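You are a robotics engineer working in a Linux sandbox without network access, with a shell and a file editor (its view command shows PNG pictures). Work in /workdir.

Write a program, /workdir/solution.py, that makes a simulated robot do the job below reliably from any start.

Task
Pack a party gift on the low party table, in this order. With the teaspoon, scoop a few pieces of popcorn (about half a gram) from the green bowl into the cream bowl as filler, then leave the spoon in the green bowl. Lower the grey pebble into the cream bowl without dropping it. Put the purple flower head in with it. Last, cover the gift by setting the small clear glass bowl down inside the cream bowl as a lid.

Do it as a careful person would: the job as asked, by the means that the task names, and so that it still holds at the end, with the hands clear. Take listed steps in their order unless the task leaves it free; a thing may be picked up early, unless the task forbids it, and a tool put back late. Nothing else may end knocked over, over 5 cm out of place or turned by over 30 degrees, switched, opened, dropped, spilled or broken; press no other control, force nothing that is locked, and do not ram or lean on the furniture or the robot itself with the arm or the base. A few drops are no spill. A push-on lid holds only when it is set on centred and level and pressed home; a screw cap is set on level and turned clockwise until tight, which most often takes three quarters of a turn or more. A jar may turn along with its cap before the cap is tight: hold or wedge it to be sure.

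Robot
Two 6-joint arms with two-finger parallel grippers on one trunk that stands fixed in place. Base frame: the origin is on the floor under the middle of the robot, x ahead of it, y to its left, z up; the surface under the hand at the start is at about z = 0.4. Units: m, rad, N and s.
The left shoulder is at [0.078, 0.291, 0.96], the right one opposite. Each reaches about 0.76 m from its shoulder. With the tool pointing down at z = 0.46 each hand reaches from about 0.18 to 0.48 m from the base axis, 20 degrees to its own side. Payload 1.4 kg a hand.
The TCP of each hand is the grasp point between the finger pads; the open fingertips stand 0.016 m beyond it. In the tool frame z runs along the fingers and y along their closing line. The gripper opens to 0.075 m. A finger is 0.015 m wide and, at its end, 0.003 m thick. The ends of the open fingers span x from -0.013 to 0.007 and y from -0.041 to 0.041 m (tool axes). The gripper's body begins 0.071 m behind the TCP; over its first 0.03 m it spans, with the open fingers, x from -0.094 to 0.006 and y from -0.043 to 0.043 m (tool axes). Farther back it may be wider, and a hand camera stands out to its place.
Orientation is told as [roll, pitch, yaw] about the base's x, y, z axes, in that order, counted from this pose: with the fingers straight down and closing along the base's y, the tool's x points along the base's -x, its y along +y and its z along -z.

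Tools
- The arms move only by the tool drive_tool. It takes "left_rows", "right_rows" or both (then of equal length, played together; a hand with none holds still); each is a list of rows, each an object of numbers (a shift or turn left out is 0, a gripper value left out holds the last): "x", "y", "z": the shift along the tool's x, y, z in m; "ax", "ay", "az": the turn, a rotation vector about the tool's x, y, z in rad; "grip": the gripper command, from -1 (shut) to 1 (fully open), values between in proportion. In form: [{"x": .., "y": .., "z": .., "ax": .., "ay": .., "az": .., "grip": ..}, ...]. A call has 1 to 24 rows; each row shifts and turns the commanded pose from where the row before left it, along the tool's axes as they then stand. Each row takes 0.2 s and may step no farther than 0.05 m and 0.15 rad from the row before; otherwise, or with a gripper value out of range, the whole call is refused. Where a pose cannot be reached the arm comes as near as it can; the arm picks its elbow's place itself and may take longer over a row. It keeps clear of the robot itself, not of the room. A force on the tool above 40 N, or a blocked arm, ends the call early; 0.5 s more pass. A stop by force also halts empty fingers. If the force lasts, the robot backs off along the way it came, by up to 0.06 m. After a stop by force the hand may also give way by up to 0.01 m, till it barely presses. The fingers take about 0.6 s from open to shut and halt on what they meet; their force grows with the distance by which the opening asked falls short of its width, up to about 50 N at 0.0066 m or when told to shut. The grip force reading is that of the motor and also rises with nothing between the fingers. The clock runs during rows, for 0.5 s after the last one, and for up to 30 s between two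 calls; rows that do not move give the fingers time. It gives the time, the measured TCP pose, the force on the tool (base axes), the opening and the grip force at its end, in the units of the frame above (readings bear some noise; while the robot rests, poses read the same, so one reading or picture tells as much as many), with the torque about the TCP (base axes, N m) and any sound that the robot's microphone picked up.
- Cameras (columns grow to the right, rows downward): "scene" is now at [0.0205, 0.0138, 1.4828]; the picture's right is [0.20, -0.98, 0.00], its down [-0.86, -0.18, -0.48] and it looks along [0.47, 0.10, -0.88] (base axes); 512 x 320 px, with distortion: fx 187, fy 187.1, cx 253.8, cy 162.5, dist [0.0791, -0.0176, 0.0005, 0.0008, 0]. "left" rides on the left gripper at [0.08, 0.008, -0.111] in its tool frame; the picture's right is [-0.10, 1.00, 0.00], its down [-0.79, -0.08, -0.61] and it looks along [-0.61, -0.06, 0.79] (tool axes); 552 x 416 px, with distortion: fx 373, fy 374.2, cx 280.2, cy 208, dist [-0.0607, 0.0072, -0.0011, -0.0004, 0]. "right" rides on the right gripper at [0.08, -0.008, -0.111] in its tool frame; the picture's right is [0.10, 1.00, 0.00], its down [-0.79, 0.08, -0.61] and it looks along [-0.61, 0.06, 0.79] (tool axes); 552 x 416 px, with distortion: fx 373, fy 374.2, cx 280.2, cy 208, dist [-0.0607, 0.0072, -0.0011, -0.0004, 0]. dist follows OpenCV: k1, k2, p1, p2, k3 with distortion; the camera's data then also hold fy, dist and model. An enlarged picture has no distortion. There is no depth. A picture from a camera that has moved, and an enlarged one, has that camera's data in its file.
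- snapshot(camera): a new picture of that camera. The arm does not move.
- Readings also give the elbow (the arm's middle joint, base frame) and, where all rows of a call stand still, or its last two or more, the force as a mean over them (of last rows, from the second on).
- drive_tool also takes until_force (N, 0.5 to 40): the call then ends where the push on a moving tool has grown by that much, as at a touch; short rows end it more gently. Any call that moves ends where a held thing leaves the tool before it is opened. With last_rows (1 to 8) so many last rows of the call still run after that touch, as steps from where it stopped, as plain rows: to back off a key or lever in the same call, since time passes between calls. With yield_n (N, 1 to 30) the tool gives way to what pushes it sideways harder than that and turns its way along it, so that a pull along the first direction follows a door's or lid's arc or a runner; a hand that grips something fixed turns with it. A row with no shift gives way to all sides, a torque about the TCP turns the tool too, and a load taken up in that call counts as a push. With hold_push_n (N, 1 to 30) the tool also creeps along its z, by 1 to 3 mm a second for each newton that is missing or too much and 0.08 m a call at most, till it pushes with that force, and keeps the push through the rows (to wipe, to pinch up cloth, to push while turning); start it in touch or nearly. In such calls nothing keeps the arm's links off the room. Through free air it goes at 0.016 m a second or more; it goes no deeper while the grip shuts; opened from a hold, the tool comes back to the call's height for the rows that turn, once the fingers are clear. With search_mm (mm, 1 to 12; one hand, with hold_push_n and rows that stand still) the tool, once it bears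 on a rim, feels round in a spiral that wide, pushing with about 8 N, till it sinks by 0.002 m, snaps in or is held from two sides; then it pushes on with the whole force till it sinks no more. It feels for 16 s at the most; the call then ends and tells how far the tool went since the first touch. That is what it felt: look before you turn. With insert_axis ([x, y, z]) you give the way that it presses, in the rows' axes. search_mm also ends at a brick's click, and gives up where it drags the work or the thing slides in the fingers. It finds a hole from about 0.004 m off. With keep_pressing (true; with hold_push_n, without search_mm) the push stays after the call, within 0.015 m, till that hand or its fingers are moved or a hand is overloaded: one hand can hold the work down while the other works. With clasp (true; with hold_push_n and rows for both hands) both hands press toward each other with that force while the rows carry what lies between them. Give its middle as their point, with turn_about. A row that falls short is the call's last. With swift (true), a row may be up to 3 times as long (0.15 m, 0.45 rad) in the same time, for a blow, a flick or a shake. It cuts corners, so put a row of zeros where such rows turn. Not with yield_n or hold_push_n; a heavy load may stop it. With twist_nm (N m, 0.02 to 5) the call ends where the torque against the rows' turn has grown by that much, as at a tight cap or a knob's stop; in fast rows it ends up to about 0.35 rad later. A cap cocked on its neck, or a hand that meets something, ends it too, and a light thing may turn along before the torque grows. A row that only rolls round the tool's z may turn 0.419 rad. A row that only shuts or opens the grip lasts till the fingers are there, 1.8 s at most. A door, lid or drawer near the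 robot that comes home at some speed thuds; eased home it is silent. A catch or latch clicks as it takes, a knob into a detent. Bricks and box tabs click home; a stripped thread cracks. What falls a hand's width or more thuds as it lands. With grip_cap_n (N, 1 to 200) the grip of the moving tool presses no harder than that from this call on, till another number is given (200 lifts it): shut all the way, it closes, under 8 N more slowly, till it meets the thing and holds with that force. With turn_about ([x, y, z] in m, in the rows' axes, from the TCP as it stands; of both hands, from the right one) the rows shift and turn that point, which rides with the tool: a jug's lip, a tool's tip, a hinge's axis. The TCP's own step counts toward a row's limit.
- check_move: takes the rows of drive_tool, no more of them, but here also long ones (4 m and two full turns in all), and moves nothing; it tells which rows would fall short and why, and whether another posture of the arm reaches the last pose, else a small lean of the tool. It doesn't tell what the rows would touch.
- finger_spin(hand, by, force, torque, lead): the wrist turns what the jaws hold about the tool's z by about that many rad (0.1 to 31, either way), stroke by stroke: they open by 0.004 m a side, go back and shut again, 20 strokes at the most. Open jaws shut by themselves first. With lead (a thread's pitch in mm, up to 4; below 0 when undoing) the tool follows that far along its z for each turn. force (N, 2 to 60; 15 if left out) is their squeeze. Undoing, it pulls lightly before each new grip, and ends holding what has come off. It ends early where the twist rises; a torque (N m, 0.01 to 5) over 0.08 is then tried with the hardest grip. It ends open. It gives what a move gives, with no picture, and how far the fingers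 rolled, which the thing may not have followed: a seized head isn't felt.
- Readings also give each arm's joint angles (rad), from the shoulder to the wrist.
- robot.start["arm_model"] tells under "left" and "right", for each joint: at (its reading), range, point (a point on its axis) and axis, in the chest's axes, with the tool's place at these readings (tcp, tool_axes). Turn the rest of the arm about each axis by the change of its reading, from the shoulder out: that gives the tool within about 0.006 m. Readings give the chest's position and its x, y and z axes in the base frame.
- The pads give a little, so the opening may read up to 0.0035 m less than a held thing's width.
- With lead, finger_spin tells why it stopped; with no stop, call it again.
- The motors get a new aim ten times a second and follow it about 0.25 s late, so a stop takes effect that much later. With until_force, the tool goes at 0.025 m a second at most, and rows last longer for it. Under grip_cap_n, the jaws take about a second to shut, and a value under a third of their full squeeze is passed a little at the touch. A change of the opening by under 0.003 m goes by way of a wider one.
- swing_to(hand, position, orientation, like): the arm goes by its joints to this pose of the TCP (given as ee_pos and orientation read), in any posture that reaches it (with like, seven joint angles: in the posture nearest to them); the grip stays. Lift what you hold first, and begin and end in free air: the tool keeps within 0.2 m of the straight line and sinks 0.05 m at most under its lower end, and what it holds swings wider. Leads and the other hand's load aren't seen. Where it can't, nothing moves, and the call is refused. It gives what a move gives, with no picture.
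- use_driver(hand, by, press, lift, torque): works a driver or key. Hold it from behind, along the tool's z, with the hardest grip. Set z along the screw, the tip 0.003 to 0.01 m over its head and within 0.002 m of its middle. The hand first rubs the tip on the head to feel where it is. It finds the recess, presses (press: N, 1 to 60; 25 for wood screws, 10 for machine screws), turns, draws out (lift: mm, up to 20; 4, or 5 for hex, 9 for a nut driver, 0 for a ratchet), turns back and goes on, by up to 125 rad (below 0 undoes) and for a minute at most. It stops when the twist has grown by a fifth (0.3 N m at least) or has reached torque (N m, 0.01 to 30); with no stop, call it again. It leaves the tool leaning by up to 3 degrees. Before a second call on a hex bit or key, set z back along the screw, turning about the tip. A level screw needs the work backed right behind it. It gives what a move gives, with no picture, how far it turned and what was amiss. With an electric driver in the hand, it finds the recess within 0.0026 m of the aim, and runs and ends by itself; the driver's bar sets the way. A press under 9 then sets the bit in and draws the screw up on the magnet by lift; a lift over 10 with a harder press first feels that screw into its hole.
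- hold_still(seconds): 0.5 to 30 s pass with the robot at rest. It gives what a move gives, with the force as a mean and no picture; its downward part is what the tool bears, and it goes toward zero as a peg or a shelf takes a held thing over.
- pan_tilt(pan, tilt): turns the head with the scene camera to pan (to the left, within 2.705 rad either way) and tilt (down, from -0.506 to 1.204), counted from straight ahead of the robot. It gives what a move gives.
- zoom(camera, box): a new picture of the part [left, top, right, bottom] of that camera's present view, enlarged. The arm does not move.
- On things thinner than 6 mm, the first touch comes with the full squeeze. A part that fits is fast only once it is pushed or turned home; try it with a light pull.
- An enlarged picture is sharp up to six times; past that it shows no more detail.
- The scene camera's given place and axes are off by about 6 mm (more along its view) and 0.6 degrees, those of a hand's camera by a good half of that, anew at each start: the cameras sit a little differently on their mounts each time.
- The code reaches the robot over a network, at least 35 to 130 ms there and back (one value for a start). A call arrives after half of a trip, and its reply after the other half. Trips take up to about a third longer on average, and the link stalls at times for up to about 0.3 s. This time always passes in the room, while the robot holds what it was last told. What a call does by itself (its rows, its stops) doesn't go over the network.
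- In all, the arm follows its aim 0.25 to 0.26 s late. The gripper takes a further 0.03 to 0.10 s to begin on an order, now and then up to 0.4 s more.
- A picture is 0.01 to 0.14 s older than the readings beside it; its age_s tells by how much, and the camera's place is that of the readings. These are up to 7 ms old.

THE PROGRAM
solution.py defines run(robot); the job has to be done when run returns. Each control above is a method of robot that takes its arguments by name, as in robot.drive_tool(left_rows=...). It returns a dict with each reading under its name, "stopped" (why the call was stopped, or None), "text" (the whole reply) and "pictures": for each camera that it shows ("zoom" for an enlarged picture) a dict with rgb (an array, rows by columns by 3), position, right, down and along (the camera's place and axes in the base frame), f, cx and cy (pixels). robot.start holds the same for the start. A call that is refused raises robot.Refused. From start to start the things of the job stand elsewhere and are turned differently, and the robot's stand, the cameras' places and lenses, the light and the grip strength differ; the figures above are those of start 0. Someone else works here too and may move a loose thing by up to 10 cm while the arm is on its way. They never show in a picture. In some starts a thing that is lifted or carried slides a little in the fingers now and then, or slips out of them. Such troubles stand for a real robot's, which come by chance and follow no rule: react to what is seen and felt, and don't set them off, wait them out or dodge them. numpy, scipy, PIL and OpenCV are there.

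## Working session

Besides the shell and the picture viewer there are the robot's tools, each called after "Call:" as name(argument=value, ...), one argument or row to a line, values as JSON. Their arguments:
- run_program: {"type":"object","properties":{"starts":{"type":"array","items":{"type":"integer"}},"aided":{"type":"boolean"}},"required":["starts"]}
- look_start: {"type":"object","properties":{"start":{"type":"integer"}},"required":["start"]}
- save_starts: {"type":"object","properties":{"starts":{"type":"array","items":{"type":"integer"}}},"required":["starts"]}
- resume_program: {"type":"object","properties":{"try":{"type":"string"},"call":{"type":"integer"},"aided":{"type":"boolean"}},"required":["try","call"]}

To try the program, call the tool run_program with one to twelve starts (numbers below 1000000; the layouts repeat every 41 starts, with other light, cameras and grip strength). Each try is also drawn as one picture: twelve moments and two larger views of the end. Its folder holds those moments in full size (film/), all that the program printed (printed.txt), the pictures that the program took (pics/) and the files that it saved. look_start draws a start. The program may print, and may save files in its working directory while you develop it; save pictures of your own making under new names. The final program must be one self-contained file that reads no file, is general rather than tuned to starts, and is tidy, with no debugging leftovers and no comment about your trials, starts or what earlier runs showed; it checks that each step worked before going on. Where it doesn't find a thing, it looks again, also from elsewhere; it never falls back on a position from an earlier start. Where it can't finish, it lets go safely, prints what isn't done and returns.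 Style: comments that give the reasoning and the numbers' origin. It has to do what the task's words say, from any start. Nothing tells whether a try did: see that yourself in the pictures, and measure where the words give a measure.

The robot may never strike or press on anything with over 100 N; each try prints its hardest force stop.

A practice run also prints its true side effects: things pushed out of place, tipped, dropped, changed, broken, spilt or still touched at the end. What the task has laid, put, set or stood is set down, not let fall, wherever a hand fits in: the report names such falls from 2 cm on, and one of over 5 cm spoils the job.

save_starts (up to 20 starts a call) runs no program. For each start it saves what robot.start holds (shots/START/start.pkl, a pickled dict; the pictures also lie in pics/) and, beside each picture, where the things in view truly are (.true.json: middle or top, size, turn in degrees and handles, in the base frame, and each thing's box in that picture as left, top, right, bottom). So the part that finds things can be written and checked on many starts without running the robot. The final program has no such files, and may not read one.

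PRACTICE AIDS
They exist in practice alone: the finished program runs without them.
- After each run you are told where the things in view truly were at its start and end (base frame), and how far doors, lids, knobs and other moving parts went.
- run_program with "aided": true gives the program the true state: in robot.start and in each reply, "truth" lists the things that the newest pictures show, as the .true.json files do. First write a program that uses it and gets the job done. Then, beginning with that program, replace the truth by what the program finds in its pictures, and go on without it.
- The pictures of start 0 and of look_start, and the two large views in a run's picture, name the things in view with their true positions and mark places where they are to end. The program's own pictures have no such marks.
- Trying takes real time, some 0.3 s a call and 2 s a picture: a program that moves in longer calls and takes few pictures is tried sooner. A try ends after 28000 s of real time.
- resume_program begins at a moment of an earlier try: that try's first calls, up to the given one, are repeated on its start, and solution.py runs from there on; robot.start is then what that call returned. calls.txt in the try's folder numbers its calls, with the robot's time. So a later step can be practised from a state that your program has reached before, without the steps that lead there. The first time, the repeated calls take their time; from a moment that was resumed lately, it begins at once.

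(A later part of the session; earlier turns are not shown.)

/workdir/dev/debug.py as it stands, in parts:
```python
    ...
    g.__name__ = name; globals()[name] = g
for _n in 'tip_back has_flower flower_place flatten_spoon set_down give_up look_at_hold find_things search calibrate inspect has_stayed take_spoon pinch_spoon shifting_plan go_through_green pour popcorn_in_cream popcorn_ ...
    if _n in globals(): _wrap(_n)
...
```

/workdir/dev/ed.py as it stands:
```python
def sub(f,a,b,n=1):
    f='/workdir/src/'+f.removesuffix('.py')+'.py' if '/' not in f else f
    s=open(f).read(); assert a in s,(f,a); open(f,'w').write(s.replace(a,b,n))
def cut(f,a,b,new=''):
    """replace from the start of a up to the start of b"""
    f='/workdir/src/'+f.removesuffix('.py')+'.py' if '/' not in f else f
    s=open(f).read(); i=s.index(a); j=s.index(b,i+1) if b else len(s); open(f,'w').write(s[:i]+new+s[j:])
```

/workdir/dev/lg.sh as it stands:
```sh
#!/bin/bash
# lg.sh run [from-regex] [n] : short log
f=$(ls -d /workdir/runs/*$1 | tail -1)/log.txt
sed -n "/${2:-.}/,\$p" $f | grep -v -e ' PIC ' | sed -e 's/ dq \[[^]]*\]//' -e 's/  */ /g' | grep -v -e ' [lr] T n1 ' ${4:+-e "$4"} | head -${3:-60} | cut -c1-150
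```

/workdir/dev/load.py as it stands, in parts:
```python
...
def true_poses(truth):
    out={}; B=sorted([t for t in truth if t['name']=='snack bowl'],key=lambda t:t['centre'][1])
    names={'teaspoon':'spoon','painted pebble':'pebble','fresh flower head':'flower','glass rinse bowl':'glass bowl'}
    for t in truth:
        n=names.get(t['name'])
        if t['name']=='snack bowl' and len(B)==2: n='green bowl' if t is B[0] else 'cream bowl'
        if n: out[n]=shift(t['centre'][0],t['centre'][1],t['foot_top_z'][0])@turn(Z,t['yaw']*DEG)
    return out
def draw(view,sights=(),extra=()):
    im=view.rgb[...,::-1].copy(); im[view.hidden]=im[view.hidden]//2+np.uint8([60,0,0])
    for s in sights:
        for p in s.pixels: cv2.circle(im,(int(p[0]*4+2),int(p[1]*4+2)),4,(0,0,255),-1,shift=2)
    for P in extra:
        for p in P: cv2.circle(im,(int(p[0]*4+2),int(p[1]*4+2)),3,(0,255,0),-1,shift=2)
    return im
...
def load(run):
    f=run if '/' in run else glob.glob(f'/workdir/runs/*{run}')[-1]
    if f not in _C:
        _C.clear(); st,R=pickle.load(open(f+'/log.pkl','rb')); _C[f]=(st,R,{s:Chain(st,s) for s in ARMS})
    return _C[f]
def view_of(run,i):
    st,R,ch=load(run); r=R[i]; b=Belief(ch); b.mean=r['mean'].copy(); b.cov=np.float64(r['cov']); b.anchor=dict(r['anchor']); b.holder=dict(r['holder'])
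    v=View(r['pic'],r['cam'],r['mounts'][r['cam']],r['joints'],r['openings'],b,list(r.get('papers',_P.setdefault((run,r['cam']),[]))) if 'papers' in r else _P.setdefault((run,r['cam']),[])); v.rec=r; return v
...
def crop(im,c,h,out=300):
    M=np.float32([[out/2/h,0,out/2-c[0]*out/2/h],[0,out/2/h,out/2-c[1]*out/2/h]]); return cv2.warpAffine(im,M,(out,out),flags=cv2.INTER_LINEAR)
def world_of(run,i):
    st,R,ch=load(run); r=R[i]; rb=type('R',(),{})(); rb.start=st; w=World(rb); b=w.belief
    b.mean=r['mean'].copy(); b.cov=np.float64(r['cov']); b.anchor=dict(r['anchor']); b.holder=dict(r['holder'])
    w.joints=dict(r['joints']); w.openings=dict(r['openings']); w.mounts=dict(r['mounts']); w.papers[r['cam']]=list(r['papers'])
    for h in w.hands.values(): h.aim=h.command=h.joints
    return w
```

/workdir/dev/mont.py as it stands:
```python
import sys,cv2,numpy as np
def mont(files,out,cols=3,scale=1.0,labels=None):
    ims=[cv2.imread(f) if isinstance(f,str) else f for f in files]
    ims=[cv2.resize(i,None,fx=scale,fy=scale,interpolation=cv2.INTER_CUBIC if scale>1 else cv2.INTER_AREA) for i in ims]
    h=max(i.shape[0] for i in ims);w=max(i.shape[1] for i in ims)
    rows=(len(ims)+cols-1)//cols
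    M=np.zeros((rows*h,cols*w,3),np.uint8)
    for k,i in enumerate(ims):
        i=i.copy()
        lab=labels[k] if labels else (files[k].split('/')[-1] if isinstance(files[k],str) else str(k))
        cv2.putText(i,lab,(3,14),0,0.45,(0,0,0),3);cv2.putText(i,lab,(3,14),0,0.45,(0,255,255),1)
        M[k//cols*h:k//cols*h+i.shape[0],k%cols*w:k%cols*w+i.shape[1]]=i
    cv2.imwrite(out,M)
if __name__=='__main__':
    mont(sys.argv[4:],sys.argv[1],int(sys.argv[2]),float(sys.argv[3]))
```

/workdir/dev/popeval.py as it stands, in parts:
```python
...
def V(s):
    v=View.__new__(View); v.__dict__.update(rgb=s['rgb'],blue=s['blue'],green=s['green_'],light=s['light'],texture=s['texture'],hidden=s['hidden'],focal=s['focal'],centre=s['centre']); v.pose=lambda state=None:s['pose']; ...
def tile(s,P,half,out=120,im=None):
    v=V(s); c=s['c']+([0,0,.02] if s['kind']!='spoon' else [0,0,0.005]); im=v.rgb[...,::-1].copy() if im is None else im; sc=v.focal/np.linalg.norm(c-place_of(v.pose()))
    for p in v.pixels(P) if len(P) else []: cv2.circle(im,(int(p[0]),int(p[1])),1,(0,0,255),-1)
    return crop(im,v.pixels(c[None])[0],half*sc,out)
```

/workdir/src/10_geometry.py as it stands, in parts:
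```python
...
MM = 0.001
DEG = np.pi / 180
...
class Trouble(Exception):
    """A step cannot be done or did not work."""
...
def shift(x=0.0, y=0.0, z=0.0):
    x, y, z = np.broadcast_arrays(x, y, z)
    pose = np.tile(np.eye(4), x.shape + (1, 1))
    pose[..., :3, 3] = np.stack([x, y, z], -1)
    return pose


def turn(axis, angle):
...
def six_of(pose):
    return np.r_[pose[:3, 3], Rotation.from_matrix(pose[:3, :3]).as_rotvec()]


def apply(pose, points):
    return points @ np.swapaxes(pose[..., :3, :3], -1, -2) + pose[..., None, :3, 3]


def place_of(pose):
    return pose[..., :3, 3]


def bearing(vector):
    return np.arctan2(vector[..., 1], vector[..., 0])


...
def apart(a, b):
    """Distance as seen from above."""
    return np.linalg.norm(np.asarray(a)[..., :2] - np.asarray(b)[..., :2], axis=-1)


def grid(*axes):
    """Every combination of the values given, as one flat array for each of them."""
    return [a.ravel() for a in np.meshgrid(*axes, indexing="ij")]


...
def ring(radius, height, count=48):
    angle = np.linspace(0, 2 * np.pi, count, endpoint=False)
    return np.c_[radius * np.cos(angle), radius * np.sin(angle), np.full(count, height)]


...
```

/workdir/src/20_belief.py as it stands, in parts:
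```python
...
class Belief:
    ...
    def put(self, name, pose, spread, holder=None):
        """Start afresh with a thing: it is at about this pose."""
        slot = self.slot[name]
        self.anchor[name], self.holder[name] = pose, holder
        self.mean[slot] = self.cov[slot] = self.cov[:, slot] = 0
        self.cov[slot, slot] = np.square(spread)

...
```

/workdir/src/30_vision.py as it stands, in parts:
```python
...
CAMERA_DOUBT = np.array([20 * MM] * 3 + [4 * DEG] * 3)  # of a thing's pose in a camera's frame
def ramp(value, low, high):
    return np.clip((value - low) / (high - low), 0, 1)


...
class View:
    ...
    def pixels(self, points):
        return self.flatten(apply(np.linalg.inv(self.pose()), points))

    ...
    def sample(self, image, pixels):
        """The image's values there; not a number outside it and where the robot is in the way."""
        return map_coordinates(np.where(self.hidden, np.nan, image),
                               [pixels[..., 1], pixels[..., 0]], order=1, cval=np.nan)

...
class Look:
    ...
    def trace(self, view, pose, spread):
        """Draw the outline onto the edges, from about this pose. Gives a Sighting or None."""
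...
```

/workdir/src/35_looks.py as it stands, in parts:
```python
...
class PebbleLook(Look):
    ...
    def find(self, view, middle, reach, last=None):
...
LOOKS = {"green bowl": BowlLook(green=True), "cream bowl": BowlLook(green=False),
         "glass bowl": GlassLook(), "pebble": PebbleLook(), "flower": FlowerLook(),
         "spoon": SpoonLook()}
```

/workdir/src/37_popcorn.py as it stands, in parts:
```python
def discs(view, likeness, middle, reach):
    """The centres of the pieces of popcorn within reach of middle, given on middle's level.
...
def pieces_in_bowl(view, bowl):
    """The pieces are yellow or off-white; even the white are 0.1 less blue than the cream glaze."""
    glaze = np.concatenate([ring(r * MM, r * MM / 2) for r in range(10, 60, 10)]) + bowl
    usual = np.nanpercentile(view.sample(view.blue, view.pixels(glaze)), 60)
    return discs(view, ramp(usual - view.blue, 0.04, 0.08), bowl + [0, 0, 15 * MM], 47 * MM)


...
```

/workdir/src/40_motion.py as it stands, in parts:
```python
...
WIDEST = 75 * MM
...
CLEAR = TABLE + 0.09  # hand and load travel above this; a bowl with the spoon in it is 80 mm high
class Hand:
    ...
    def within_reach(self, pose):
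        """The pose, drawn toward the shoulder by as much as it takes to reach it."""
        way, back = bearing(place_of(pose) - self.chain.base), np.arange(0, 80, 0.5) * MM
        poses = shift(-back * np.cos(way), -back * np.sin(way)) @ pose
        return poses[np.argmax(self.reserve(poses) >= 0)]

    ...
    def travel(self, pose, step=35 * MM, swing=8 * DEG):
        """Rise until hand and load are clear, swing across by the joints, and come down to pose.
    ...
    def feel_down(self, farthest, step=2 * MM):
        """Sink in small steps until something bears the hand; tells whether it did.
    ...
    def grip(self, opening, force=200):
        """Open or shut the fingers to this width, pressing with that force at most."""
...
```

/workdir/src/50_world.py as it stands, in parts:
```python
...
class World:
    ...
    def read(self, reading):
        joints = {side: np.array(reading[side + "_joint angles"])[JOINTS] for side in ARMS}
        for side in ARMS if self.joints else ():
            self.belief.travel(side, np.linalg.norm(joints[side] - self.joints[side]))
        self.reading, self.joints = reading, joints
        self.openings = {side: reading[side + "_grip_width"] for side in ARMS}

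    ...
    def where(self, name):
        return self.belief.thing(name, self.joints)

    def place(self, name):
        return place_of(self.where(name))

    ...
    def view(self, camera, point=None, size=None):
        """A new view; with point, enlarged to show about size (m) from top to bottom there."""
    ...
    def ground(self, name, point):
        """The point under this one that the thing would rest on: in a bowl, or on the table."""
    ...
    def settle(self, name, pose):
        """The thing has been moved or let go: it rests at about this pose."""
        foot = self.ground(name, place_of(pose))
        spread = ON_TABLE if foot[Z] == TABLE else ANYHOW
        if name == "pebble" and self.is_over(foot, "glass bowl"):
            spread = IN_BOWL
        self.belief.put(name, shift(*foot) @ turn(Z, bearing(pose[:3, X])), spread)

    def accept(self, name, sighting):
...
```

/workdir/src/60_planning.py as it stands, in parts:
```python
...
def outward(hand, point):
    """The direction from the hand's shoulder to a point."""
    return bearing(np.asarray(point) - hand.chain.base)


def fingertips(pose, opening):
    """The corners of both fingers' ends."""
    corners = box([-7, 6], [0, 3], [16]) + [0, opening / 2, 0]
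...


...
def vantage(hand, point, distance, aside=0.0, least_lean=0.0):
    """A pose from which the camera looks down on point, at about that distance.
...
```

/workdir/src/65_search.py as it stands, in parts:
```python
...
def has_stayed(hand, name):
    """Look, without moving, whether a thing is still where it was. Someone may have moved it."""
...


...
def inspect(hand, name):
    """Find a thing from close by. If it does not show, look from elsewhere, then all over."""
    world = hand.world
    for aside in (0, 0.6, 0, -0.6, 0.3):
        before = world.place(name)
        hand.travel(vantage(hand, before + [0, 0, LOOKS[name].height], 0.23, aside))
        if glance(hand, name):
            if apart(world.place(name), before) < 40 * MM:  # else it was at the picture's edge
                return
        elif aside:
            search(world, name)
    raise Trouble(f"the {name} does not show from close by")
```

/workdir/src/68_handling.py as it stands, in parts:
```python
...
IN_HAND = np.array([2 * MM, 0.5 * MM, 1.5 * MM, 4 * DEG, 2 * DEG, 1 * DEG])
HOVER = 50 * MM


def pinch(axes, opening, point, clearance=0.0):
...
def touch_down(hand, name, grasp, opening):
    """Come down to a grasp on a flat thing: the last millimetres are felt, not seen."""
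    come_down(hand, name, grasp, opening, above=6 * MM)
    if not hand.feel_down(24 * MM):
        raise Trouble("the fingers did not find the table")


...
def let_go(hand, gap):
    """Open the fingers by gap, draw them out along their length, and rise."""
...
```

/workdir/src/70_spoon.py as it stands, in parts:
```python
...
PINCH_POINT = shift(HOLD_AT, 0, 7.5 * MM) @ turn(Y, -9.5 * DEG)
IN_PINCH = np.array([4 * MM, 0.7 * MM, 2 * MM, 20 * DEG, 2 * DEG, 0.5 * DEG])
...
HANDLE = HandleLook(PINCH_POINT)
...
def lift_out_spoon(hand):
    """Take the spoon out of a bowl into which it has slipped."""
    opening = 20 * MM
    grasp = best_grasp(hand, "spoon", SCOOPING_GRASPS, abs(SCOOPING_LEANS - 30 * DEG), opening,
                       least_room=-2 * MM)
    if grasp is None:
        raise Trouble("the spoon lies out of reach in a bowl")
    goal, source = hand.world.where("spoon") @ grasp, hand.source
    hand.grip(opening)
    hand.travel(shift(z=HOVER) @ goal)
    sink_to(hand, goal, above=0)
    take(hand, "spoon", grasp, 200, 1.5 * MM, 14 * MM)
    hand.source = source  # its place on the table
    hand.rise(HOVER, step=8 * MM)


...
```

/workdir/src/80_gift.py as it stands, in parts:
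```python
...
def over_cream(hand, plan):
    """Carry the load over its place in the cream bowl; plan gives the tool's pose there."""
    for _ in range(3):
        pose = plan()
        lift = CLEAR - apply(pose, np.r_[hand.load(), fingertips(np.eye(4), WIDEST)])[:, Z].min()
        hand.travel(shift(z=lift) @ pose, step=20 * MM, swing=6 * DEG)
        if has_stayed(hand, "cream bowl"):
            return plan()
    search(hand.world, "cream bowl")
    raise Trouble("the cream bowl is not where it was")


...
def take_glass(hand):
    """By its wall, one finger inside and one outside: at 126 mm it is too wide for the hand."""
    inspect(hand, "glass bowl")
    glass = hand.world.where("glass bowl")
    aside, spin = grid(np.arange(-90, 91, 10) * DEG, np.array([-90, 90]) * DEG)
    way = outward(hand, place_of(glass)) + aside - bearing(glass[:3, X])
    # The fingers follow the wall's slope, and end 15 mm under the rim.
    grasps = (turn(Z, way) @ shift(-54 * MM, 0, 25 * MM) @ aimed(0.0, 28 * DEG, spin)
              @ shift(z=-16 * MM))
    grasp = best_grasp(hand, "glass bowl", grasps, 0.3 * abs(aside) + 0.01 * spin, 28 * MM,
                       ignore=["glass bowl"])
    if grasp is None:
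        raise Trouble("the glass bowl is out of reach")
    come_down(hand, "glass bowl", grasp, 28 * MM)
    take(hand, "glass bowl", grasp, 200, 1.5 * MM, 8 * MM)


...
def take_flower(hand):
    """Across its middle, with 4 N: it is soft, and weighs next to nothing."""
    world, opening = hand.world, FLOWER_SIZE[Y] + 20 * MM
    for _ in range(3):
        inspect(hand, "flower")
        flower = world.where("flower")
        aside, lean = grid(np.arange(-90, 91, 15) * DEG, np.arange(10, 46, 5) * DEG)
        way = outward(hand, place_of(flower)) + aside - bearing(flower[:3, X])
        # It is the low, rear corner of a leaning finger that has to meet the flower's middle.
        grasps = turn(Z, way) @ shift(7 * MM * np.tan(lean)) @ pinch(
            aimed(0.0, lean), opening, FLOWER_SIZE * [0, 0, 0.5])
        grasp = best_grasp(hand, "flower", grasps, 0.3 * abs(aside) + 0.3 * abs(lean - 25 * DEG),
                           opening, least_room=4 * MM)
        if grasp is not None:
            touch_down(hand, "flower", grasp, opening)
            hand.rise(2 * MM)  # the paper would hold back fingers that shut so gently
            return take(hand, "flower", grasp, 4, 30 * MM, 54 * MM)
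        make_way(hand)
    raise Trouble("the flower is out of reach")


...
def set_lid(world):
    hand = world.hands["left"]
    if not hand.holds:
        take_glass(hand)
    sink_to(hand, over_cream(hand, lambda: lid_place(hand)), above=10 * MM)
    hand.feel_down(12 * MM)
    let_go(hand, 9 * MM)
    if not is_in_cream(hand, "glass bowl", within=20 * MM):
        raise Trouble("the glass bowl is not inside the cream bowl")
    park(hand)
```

View /tmp/m.png

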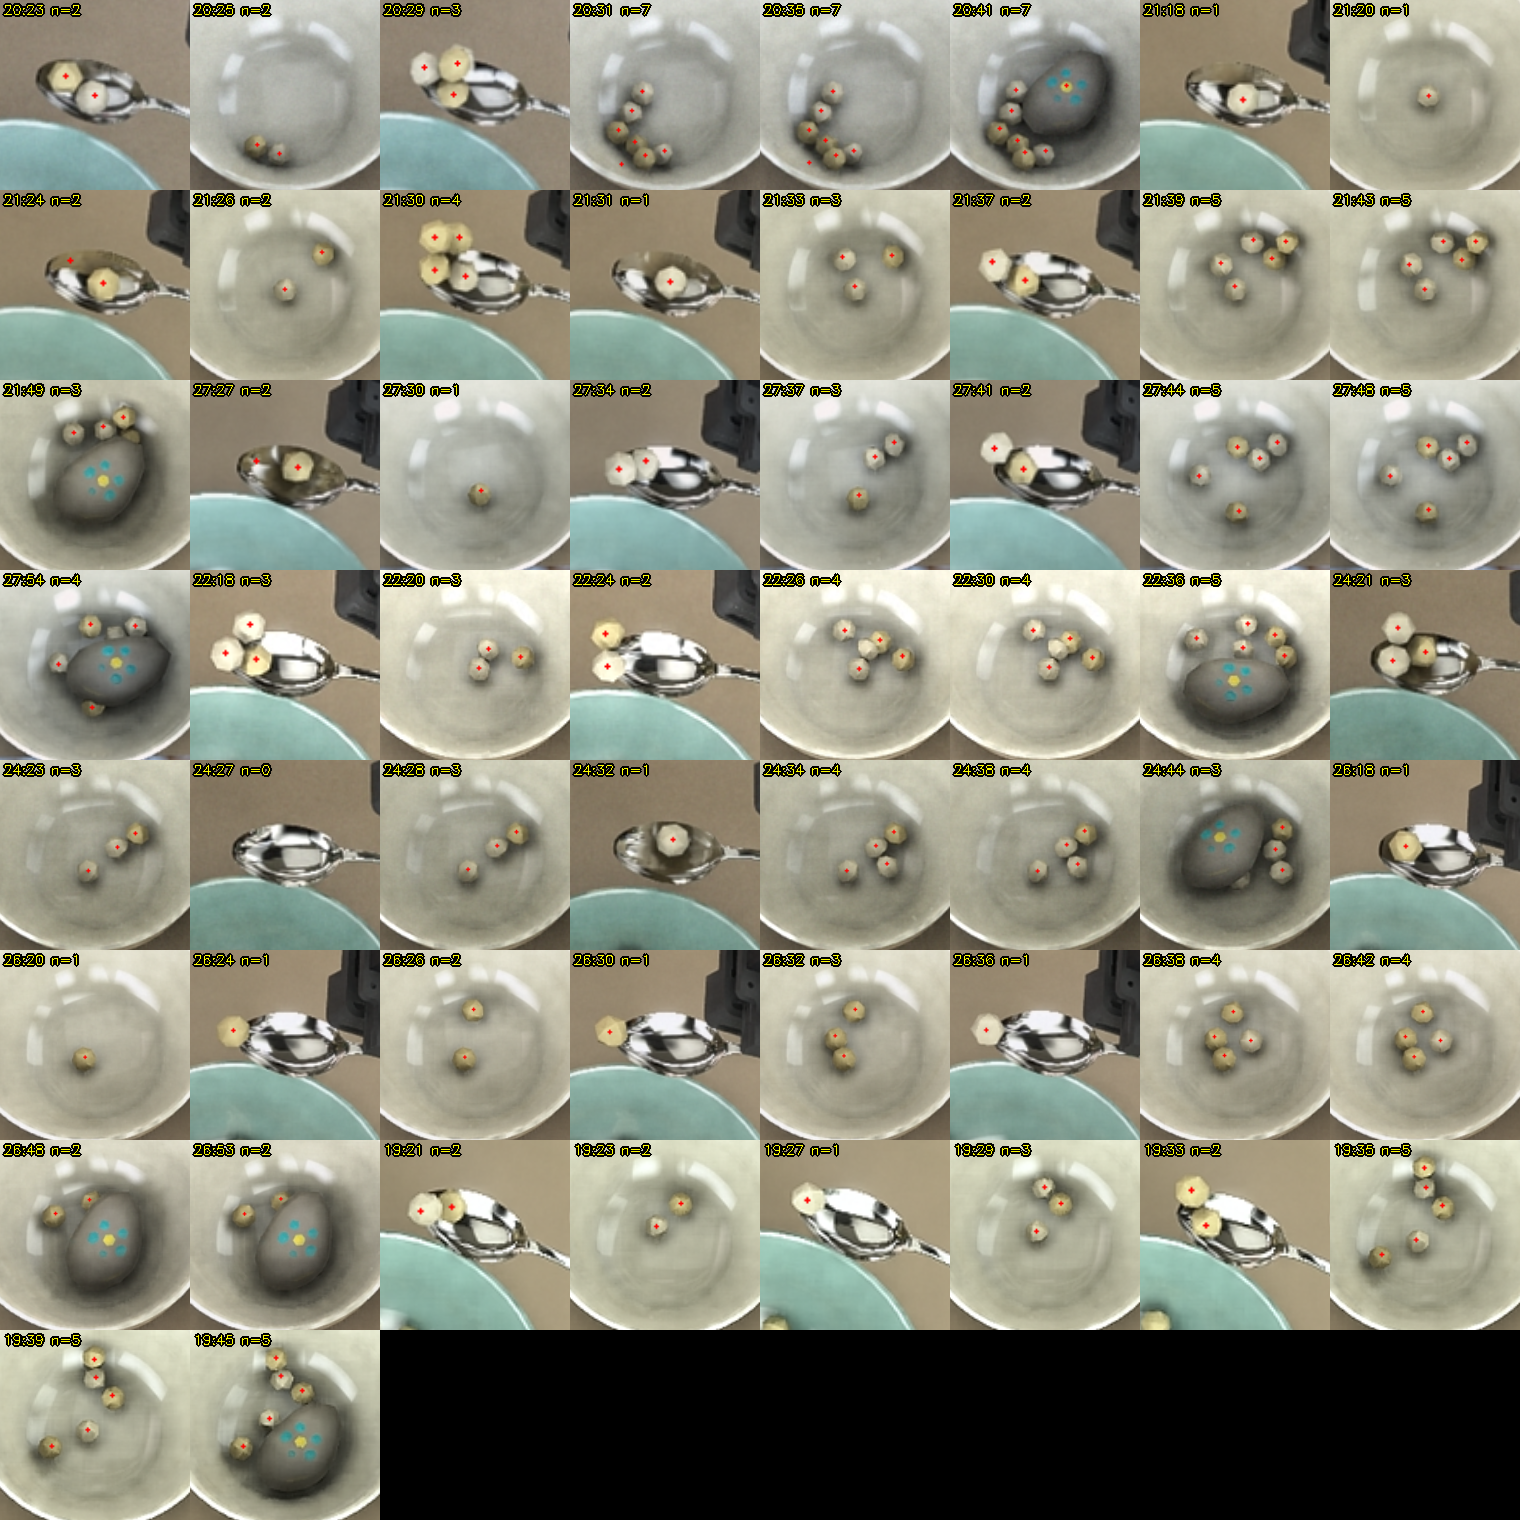

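```bash
cd /workdir; for d in runs/027_*; do echo $d $(grep -a ROLL $d/log.txt | awk '{printf "r%s x%s | ", $3, $5}'); done; python - <<'E'
exec(open('/workdir/dev/load.py').read())
ims=[];lab=[]
for run in ['027_start22','027_start26','027_start21','027_start27']:
    st,R,ch=load(run)
    for i,r in enumerate(R):
        if r['tag'].endswith('look_at_hold'):
            w=world_of(run,i); v=view_of(run,i); start=w.where('spoon')@PINCH_POINT; s=HANDLE.trace(v,start,IN_PINCH)
            six=six_of(np.linalg.inv(start)@s.pose) if s else np.zeros(6)
            im=draw(v,[s] if s else []); c=v.pixels(apply(w.where('spoon'),np.array([[-0.04,0,0.005]])))[0]
            ims.append(crop(im,c,90,250)); lab.append(f"{run[9:]}:{i} r{six[3]/DEG:.0f} s{six[0]*1e3:.1f} q{s.share*s.shown if s else 0:.2f}")
mont(ims[:24],'/tmp/m.png',6,1,lab)
E
```

```text
runs/027_start10 r13 x-21 | r1 x-18 | r16 x-19 | r35 x-19 | r20 x-19 |
runs/027_start11
runs/027_start19 r2 x-20 | r11 x-22 | r9 x-22 | r0 x-22 | r2 x-23 |
runs/027_start20 r1 x-17 | r30 x-19 | r18 x-21 | r7 x-21 |
runs/027_start21 r1 x-23 | r22 x-24 | r26 x-24 | r35 x-22 | r35 x-22 | r35 x-21 |
runs/027_start22 r3 x-17 | r36 x-19 | r37 x-18 | r36 x-17 |
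runs/027_start24 r5 x-21 | r13 x-22 | r13 x-23 | r28 x-23 | r12 x-23 |
runs/027_start25 r1 x-21 | r23 x-24 | r0 x-24 |
runs/027_start26 r9 x-21 | r31 x-22 | r23 x-22 | r31 x-22 | r31 x-21 | r31 x-22 |
runs/027_start27 r14 x-19 | r7 x-19 | r26 x-19 | r5 x-19 | r27 x-20 | r27 x-19 |
```

View /tmp/m.png

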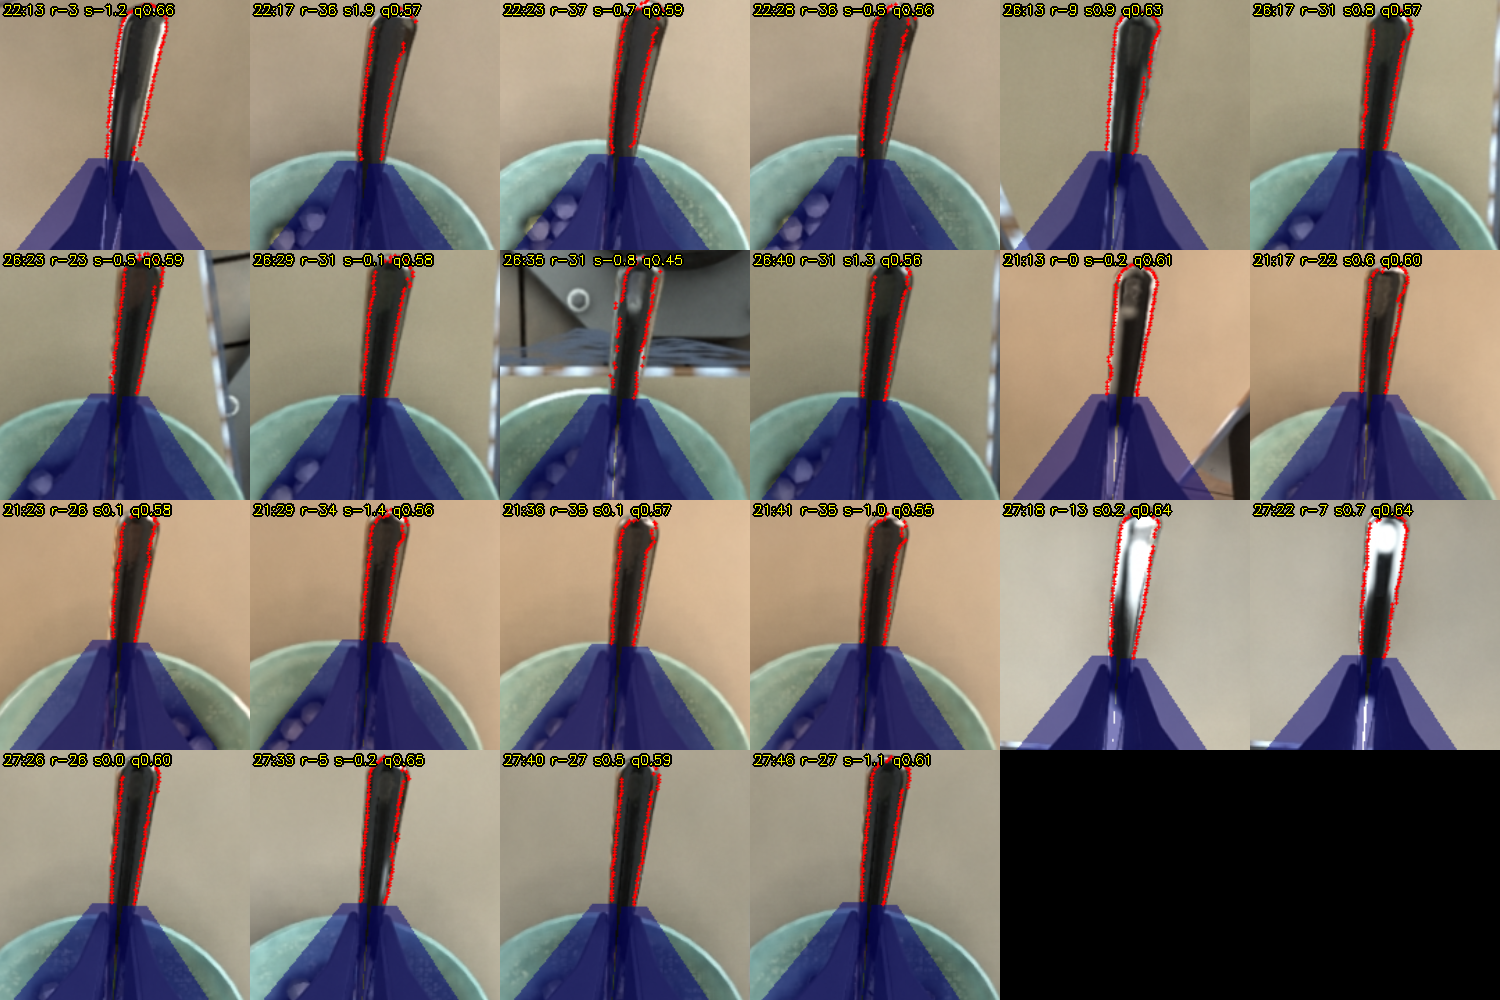

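```bash
cd /workdir; for s in 20 10 22; do echo == $s; dev/lg.sh 027_start$s 'set_lid' 90 'green bowl ok' | sed -n '/over_cream/,$p' | grep -v -e HELD -e ' [lr] n' | cut -c1-130 | head -24; done; echo == 24; dev/lg.sh 027_start24 'set_lid' 24 'green bowl ok|cream bowl ok' | cut -c1-130; python - <<'E'
exec(open('/workdir/dev/load.py').read())
ims=[];lab=[]
for run in ['027_start20','027_start10','027_start22','027_start24']:
    st,R,ch=load(run); i0=max(i for i,r in enumerate(R) if r['tag'].endswith('has_flower'))
    for i,r in enumerate(R):
        if i>i0 and (r['tag'].startswith('over_cream/has') if '24' not in run else r['tag'].startswith('take_glass')):
            w=world_of(run,i); v=view_of(run,i); n='cream bowl' if '24' not in run else 'glass bowl'
            s=LOOKS[n].find(v,w.ground(n,w.place(n)),.13,w.where(n))
            ims.append(draw(v,[s] if s else [],extra=[v.pixels(apply(w.where(n),LOOKS[n].points))])); lab.append(f"{run[9:]}:{i} {r['cam']} "+(f"{s.share:.2f} {s.shown:.2f}" if s else 'none'))
mont(ims[:20],'/tmp/m.png',5,0.58,lab)
E
```

```text
== 20
 427.8 >> over_cream
 431.0 >> has_stayed cream bowl
 432.1 NOT STAYED
 433.6 >> has_stayed cream bowl
 434.7 NOT STAYED
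 436.2 >> has_stayed cream bowl
 437.2 NOT STAYED
 437.2 >> search cream bowl
 446.1 learn cream bowl ok shown 1.00 share 1.00 d [-0. 0. 0.1] [ 0. -0. 0.1] -> [437.3 -27.6 399.7] -1
 446.1 TROUBLE over_cream the cream bowl is not where it was
 446.1 TROUBLE set_lid the cream bowl is not where it was
 446.1 >> recover
 449.5 l grip 0 cap 200 -> 4.3 57.7
 449.5 >> set_lid
 449.5 >> over_cream
 456.3 >> has_stayed cream bowl
 457.4 learn cream bowl ok shown 0.57 share 0.81 d [-2.6 -1.9 1.2] [-0.6 0.2 -0.6] -> [437.4 -27.8 399.9] -2
 465.7 TOUCH True tip 54.9 load 32.7
 465.7 >> let_go
 467.1 l grip 13 cap 200 -> 13.3 0.0
 469.7 >> is_in_cream glass bowl
 469.7 >> inspect glass bowl
 474.4 learn cream bowl ok shown 0.57 share 0.88 d [0.2 0.5 0.2] [-0. 0.2 0.1] -> [437.5 -27.9 399.8] -1
 474.4 learn glass bowl ok shown 0.67 share 0.68 d [-2. 3.9 9.5] [-3.6 2.2 -0.6] -> [442.8 -28.2 437. ] -20
== 10
 413.5 >> over_cream
 416.7 >> has_stayed cream bowl
 417.8 NOT STAYED
 419.5 >> has_stayed cream bowl
 420.6 learn cream bowl ok shown 0.57 share 0.81 d [-0.6 0.2 -3.3] [ 0.6 0.2 -0.4] -> [437. 26. 399.9] -0
 429.7 TOUCH True tip 52.2 load 29.6
 429.7 >> let_go
 430.7 l grip 12 cap 200 -> 11.8 0.0
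 433.3 >> is_in_cream glass bowl
 433.3 >> inspect glass bowl
 438.2 learn cream bowl ok shown 0.58 share 0.89 d [ 0.4 -0.2 -0.1] [-0. -0. -0.2] -> [437.1 25.7 399.9] -0
 438.2 learn glass bowl ok shown 0.69 share 0.71 d [ 3.1 -0.7 4.3] [-0.9 -6.6 1. ] -> [444.3 19. 431.8] -19
== 22
 310.1 >> over_cream
 313.6 >> has_stayed cream bowl
 314.8 NOT STAYED
 316.5 >> has_stayed cream bowl
 317.7 learn cream bowl REJ shown 0.56 share 0.77 d [0. 0. 0.] [ 0. -0. -0.] -> [447.1 23.1 399.4] 3
 327.9 TOUCH False tip 49.3 load 26.3
 327.9 >> let_go
 329.7 l grip 12 cap 200 -> 12.1 0.1
 332.4 >> is_in_cream glass bowl
 332.4 >> inspect glass bowl
 336.8 learn cream bowl ok shown 0.59 share 0.93 d [ 0.3 -0.4 -0.4] [-0.1 0.1 -0.4] -> [447.4 22.8 399.4] 3
 336.8 learn glass bowl ok shown 0.68 share 0.76 d [-2.3 0.2 3.5] [ 1.9 -2. 16.7] -> [447.4 20.2 430.9] -3
== 24
 420.7 >> set_lid
 420.7 >> take_glass
 420.7 >> inspect glass bowl
 423.5 l n10 at [509.7 330.2 549.5] err [-3.7 -4.9 -0.3] F [-13.2 -0.5 7.3] w 57.6
 424.6 learn glass bowl ok shown 0.94 share 0.89 d [8.2 3.7 3. ] [-0. -0.6 1.1] -> [523.2 335.9 399.8] 43
 426.0 l grip 28 cap 200 -> 27.6 0.0
 430.2 l n18 at [463.9 336.5 490.2] err [-0.3 1.3 -0.6] F [-0.9 0.6 5.1] w 27.6
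 430.2 >> has_stayed glass bowl
 431.3 learn glass bowl REJ shown 0.63 share 0.92 d [ 0. -0. 0.] [-0. -0. -0.] -> [523.2 335.9 399.8] 43
 431.3 learn glass bowl ok shown 0.63 share 0.92 d [-1.4 1.1 1.7] [-0.2 -0.4 1.6] -> [521.7 344.2 400. ] 2
 433.7 l n7 at [454.6 393.6 450.3] err [-11.8 5.9 -7.3] F [-2.3 -1.9 5.4] w 27.6
 436.3 l n10 at [448.2 393.1 446.6] err [-17. 6.1 -10.2] F [-1.6 -0.1 2.9] w 27.6
 439.7 l n14 at [451.3 392.6 449. ] err [-13.8 5.6 -7.7] F [ 1.9 0.2 -1.4] w 27.6
 442.8 l n12 at [453.2 395.2 449.3] err [-12. 8.2 -7.4] F [-1. 0. 4.7] w 27.6
 444.8 l n7 at [456.7 386.6 429.5] err [-16.1 5.1 -9.7] F [-2.7 -0.4 5.6] w 27.6
 445.8 l grip 0 cap 200 -> 0.0 43.8
 447.3 l grip 28 cap 200 -> 28.0 0.1
 447.3 TROUBLE take_glass the fingers missed the glass bowl
 447.3 TROUBLE set_lid the fingers missed the glass bowl
 447.3 >> recover
 450.8 l n4 at [458.6 386.7 480.8] err [-0.2 -0.5 0.2] F [ 0.9 0.3 -3.4] w 28.0
 450.8 >> set_lid
 450.8 >> take_glass
 450.8 >> inspect glass bowl
```

View /tmp/m.png

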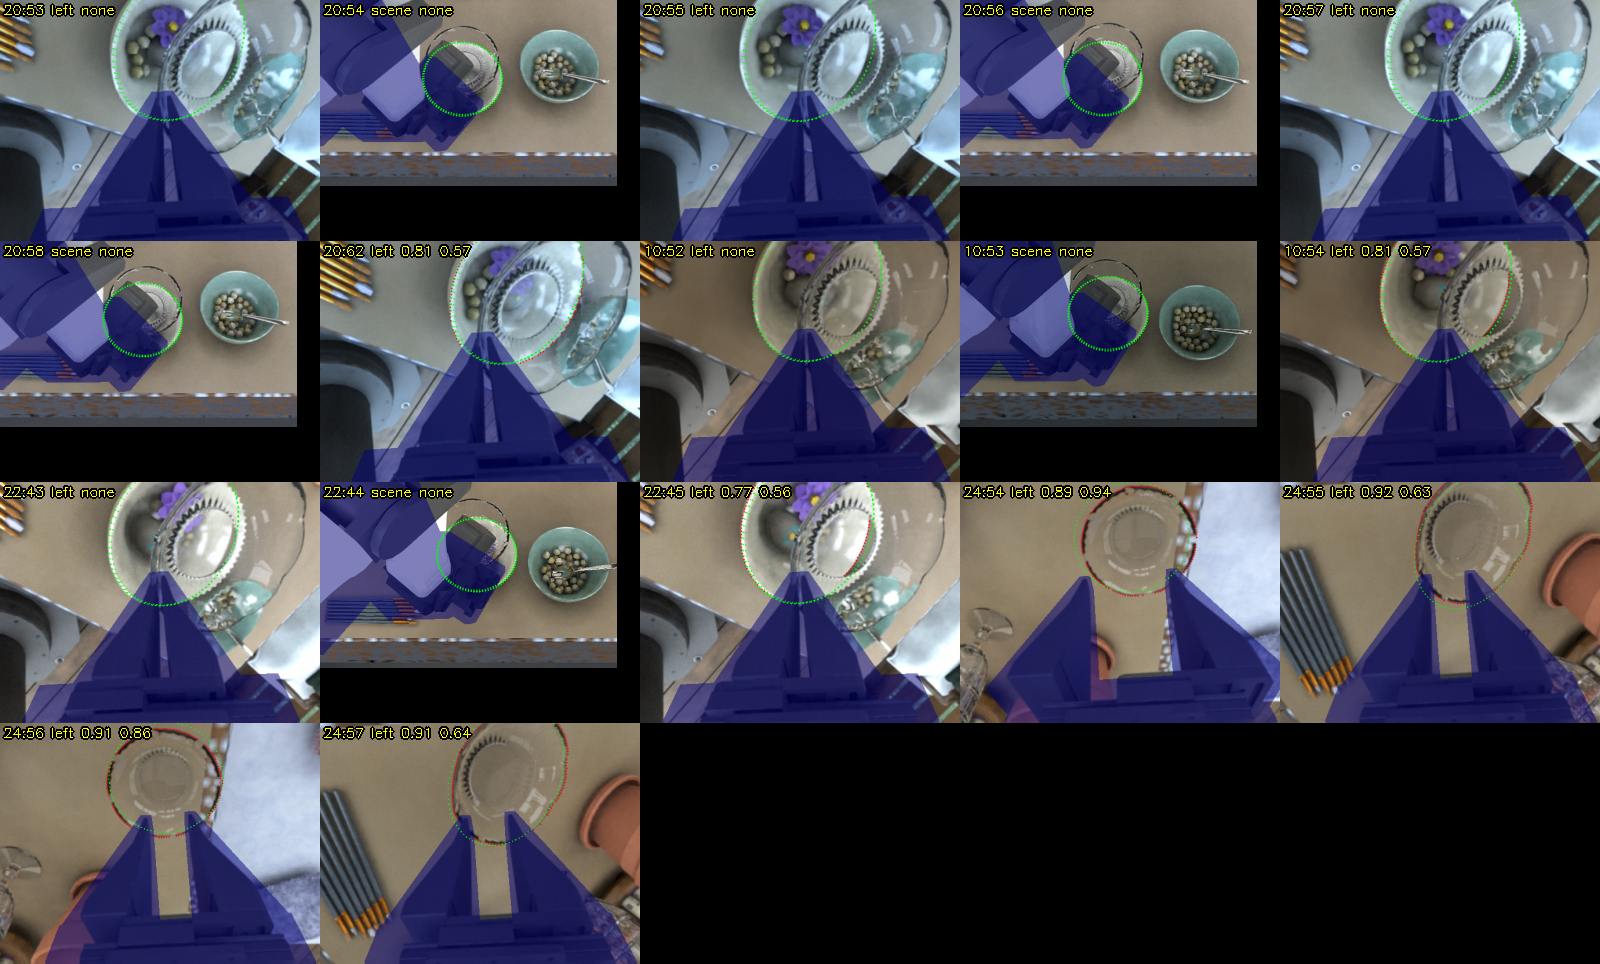

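```bash
cd /workdir; grep -n -i -A4 'GLASS_WALL =' src/15_shapes.py; cat > /tmp/t.py <<'E'
exec(open('/workdir/dev/load.py').read())
for run in sorted(glob.glob('/workdir/runs/02[67]_*')):
    st,R,ch=load(run)
    for i,r in enumerate(R):
        if r['tag'].startswith('over_cream/has') and r['cam']=='left' and r['holder'].get('glass bowl'):
            w=world_of(run,i); out=[]
            for rad in (0,40,46,52):
                v=view_of(run,i); v.belief=w.belief
                if rad:
                    m=np.zeros(v.hidden.shape,np.uint8); P=v.pixels(apply(w.where('glass bowl'),np.r_[ring(30*MM,0),ring(rad*MM,(rad-34)*MM)]))
                    cv2.fillConvexPoly(m,cv2.convexHull(np.int32(P)),1); v.hidden|=cv2.dilate(m,np.ones((11,11),np.uint8))>0
                s=LOOKS['cream bowl'].trace(v,w.where('cream bowl'),CAMERA_DOUBT)
                out.append('%.2f/%.2f d%.0f'%(s.share,s.shown,apart(place_of(s.pose),w.place('cream bowl'))*1e3) if s else 'none')
            print(run[-11:],i,*out,sep='  ')
E
python /tmp/t.py
```

```text
9:GLASS_WALL = MM * np.array([(28, 0), (43, 9), (53, 21), (59, 32), (62, 39)])
10-BOWL_FLOOR, BOWL_RIM = 4.5 * MM, 61 * MM
11-GLASS_FLOOR, GLASS_RIM = 4.5 * MM, 40 * MM
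12-
13-# Stations along the spoon from its tip to the handle's end: x, half width, height.
026_start10  123  0.72/0.59 d2  0.90/0.35 d6  0.98/0.31 d7  1.00/0.29 d4
026_start13  36  0.83/0.54 d2  0.93/0.32 d5  1.00/0.26 d3  1.00/0.26 d3
026_start14  59  0.79/0.54 d1  0.95/0.30 d6  1.00/0.26 d5  1.00/0.26 d5
026_start15  66  0.74/0.64 d2  0.89/0.39 d7  0.96/0.33 d5  1.00/0.31 d4
026_start15  68  0.81/0.59 d2  0.92/0.34 d2  0.96/0.32 d3  1.00/0.30 d3
026_start17  36  0.58/0.56 d2  0.95/0.31 d1  1.00/0.27 d2  1.00/0.27 d2
026_start18  62  0.59/0.64 d6  0.91/0.39 d4  0.96/0.34 d4  0.95/0.31 d1
/026_start4  47  0.71/0.60 d2  0.89/0.38 d3  0.93/0.31 d1  1.00/0.29 d2
/026_start6  50  0.74/0.60 d3  0.88/0.34 d2  0.89/0.32 d2  0.95/0.30 d2
/026_start7  51  0.73/0.60 d3  0.90/0.36 d4  0.98/0.32 d5  1.00/0.30 d3
027_start10  52  0.75/0.56 d5  0.91/0.34 d2  1.00/0.30 d1  1.00/0.29 d1
027_start10  54  0.81/0.57 d2  0.94/0.34 d1  0.98/0.31 d0  1.00/0.30 d0
027_start19  52  0.71/0.60 d3  0.94/0.36 d6  0.98/0.31 d3  1.00/0.29 d2
027_start20  53  0.70/0.59 d7  0.81/0.34 d4  0.90/0.30 d7  0.90/0.28 d5
027_start20  55  0.70/0.57 d4  0.83/0.34 d2  0.86/0.31 d3  0.90/0.29 d3
027_start20  57  0.57/0.57 d4  0.63/0.33 d1  0.69/0.30 d2  0.72/0.29 d2
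027_start20  62  0.81/0.57 d5  0.81/0.57 d5  0.83/0.37 d4  0.89/0.26 d3
027_start21  56  0.57/0.56 d3  0.81/0.37 d6  0.98/0.29 d5  1.00/0.26 d3
027_start22  43  0.57/0.60 d4  0.88/0.35 d3  1.00/0.31 d4  1.00/0.29 d2
027_start22  45  0.77/0.56 d5  0.93/0.32 d1  1.00/0.30 d1  1.00/0.28 d1
027_start24  58  0.77/0.59 d2  0.92/0.36 d4  1.00/0.31 d5  1.00/0.29 d2
027_start25  37  0.77/0.62 d7  0.87/0.39 d6  0.98/0.31 d4  1.00/0.29 d4
027_start26  60  0.81/0.58 d4  0.91/0.33 d1  1.00/0.30 d1  1.00/0.29 d1
027_start27  66  0.83/0.56 d5  0.84/0.36 d1  0.89/0.34 d1  0.93/0.31 d0
```

```bash
cd /workdir; cat > /tmp/e.py <<'E'
exec(open('/workdir/dev/ed.py').read())
sub('50_world','''        self.belief.put(name, shift(*foot) @ turn(Z, bearing(pose[:3, X])), spread)
''','''        turns = name in ("pebble", "spoon")  # the others are round, and keep the base's axes
        self.belief.put(name, shift(*foot) @ turn(Z, turns * bearing(pose[:3, X])),
                        spread * [1, 1, 1, 1, 1, turns])
''')
sub('80_gift','''    glass = hand.world.where("glass bowl")
    aside, spin = grid(np.arange(-90, 91, 10) * DEG, np.array([-90, 90]) * DEG)
    way = outward(hand, place_of(glass)) + aside - bearing(glass[:3, X])
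''','''    aside, spin = grid(np.arange(-90, 91, 10) * DEG, np.array([-90, 90]) * DEG)
    way = outward(hand, hand.world.place("glass bowl")) + aside
''')
sub('80_gift','''        flower = world.where("flower")
        aside, lean = grid(np.arange(-90, 91, 15) * DEG, np.arange(10, 46, 5) * DEG)
        way = outward(hand, place_of(flower)) + aside - bearing(flower[:3, X])
''','''        aside, lean = grid(np.arange(-90, 91, 15) * DEG, np.arange(10, 46, 5) * DEG)
        way = outward(hand, world.place("flower")) + aside
''')
sub('80_gift','''    """Carry the load over its place in the cream bowl; plan gives the tool's pose there."""
    for _ in range(3):
        pose = plan()
        lift = CLEAR - apply(pose, np.r_[hand.load(), fingertips(np.eye(4), WIDEST)])[:, Z].min()
        hand.travel(shift(z=lift) @ pose, step=20 * MM, swing=6 * DEG)
''','''    """Carry the load over the cream bowl, and look. plan gives the tool's pose for setting it in.

    The fingers stop over the bowl's middle: the glass's cut foot then hides none of the rim.
    """
    for _ in range(3):
        pose = plan()
        lift = CLEAR - apply(pose, np.r_[hand.load(), fingertips(np.eye(4), WIDEST)])[:, Z].min()
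        above = shift(*(hand.world.place("cream bowl") - place_of(pose))[:2], lift) @ pose
        hand.travel(hand.within_reach(above), step=20 * MM, swing=6 * DEG)
''')
sub('80_gift','''    hand.feel_down(12 * MM)
    let_go(hand, 9 * MM)''','''    if not hand.feel_down(24 * MM):
        raise Trouble("the glass bowl did not come to rest")
    let_go(hand, 9 * MM)''')
sub('68_handling','''    hand.grip(opening)
    hand.travel(shift(z=HOVER) @ world.where(name) @ grasp)
    if not has_stayed(hand, name):
        raise Trouble(f"the {name} is not where it was")
''','''    hand.grip(max(opening, SEE_THROUGH))
    hand.travel(shift(z=HOVER) @ world.where(name) @ grasp)
    if not has_stayed(hand, name):
        raise Trouble(f"the {name} is not where it was")
    if opening < SEE_THROUGH:
        hand.grip(opening)
''')
sub('68_handling','''HOVER = 50 * MM
''','''HOVER = 50 * MM
SEE_THROUGH = 26 * MM  # an opening at which the camera sees the spoon's cup between the fingers
''')
sub('65_search','''        hand.travel(vantage(hand, before + [0, 0, LOOKS[name].height], 0.23, aside))
''','''        hand.travel(vantage(hand, before + [0, 0, LOOKS[name].height], 0.23, aside))
        if hand.opening < 50 * MM and not hand.holds:
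            hand.grip(WIDEST)  # shut fingers stand in the middle of the picture
''')
sub('37_popcorn','''bowl + [0, 0, 15 * MM], 47 * MM)''','''bowl + [0, 0, 15 * MM], 47 * MM)''')
E
python /tmp/e.py; cat dev/popeval.py; cat dev/popset.py
```

```text
exec(open('/workdir/dev/load.py').read())
S=pickle.load(open('/tmp/popset.pkl','rb'))
def V(s):
    v=View.__new__(View); v.__dict__.update(rgb=s['rgb'],blue=s['blue'],green=s['green_'],light=s['light'],texture=s['texture'],hidden=s['hidden'],focal=s['focal'],centre=s['centre']); v.pose=lambda state=None:s['pose']; return v
def tile(s,P,half,out=120,im=None):
    v=V(s); c=s['c']+([0,0,.02] if s['kind']!='spoon' else [0,0,0.005]); im=v.rgb[...,::-1].copy() if im is None else im; sc=v.focal/np.linalg.norm(c-place_of(v.pose()))
    for p in v.pixels(P) if len(P) else []: cv2.circle(im,(int(p[0]),int(p[1])),1,(0,0,255),-1)
    return crop(im,v.pixels(c[None])[0],half*sc,out)
# gathers the count pictures of all runs into one pickle of small crops
exec(open('/workdir/dev/load.py').read())
S=[]
for f in sorted(glob.glob('/workdir/runs/0*_start*')):
    if not os.path.exists(f+'/log.pkl') or int(f.split('/')[-1][:3])<12: continue
    try: st,R,ch=load(f)
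    except Exception as e: continue
    for i,r in enumerate(R):
        if not r['tag'].endswith(('popcorn_in_cream','popcorn_on_spoon')) or r['cam']!='scene' or 'papers' not in r: continue
        try:
            w=world_of(f,i); v=view_of(f,i); v.belief=w.belief
            if r['tag'].endswith('cream'):
                w.see(v,'cream bowl'); c=w.place('cream bowl'); kind='cream'+('P' if w.is_over(w.place('pebble'),'cream bowl') else '')
            else: c=apply(w.where('spoon'),SPOON_CUP[None])[0]; kind='spoon'
        except Exception as e: print(f,i,e); continue
        S.append(dict(kind=kind,name=f.split('/')[-1].replace('_start','/')[1:]+':%d'%i,c=c,green=w.place('green bowl'),pose=v.pose(),rgb=v.rgb,blue=v.blue,green_=v.green,light=v.light,texture=v.texture,hidden=v.hidden,focal=v.focal,centre=v.centre))
pickle.dump(S,open('/tmp/popset.pkl','wb')); import collections; print(collections.Counter(s['kind'] for s in S))
```

```bash
cd /workdir; python dev/popset.py; cat > /tmp/t.py <<'E'
exec(open('/workdir/dev/popeval.py').read())
def new(view,bowl,h,reach):
    glaze = np.concatenate([ring(r * MM, r * MM / 2) for r in range(10, 60, 10)]) + bowl
    usual = np.nanpercentile(view.sample(view.blue, view.pixels(glaze)), 60)
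    return discs(view, ramp(usual - view.blue, 0.04, 0.08), bowl + [0, 0, h * MM], reach * MM)
ims=[];lab=[]
for s in S:
    if s['kind']!='cream': continue
    v=V(s); a=pieces_in_bowl(v,s['c']); b=new(v,s['c'],27,44)
    if len(a)!=len(b):
        ims+= [tile(s,a,.06,190),tile(s,b,.06,190)]; lab+=[s['name']+' %d'%len(a),'new %d'%len(b)]
print(len(ims)); mont(ims[:48],'/tmp/m.png',8,1,lab)
E
python /tmp/t.py
```

```text
Counter({'cream': 196, 'spoon': 137, 'creamP': 38})
6
```

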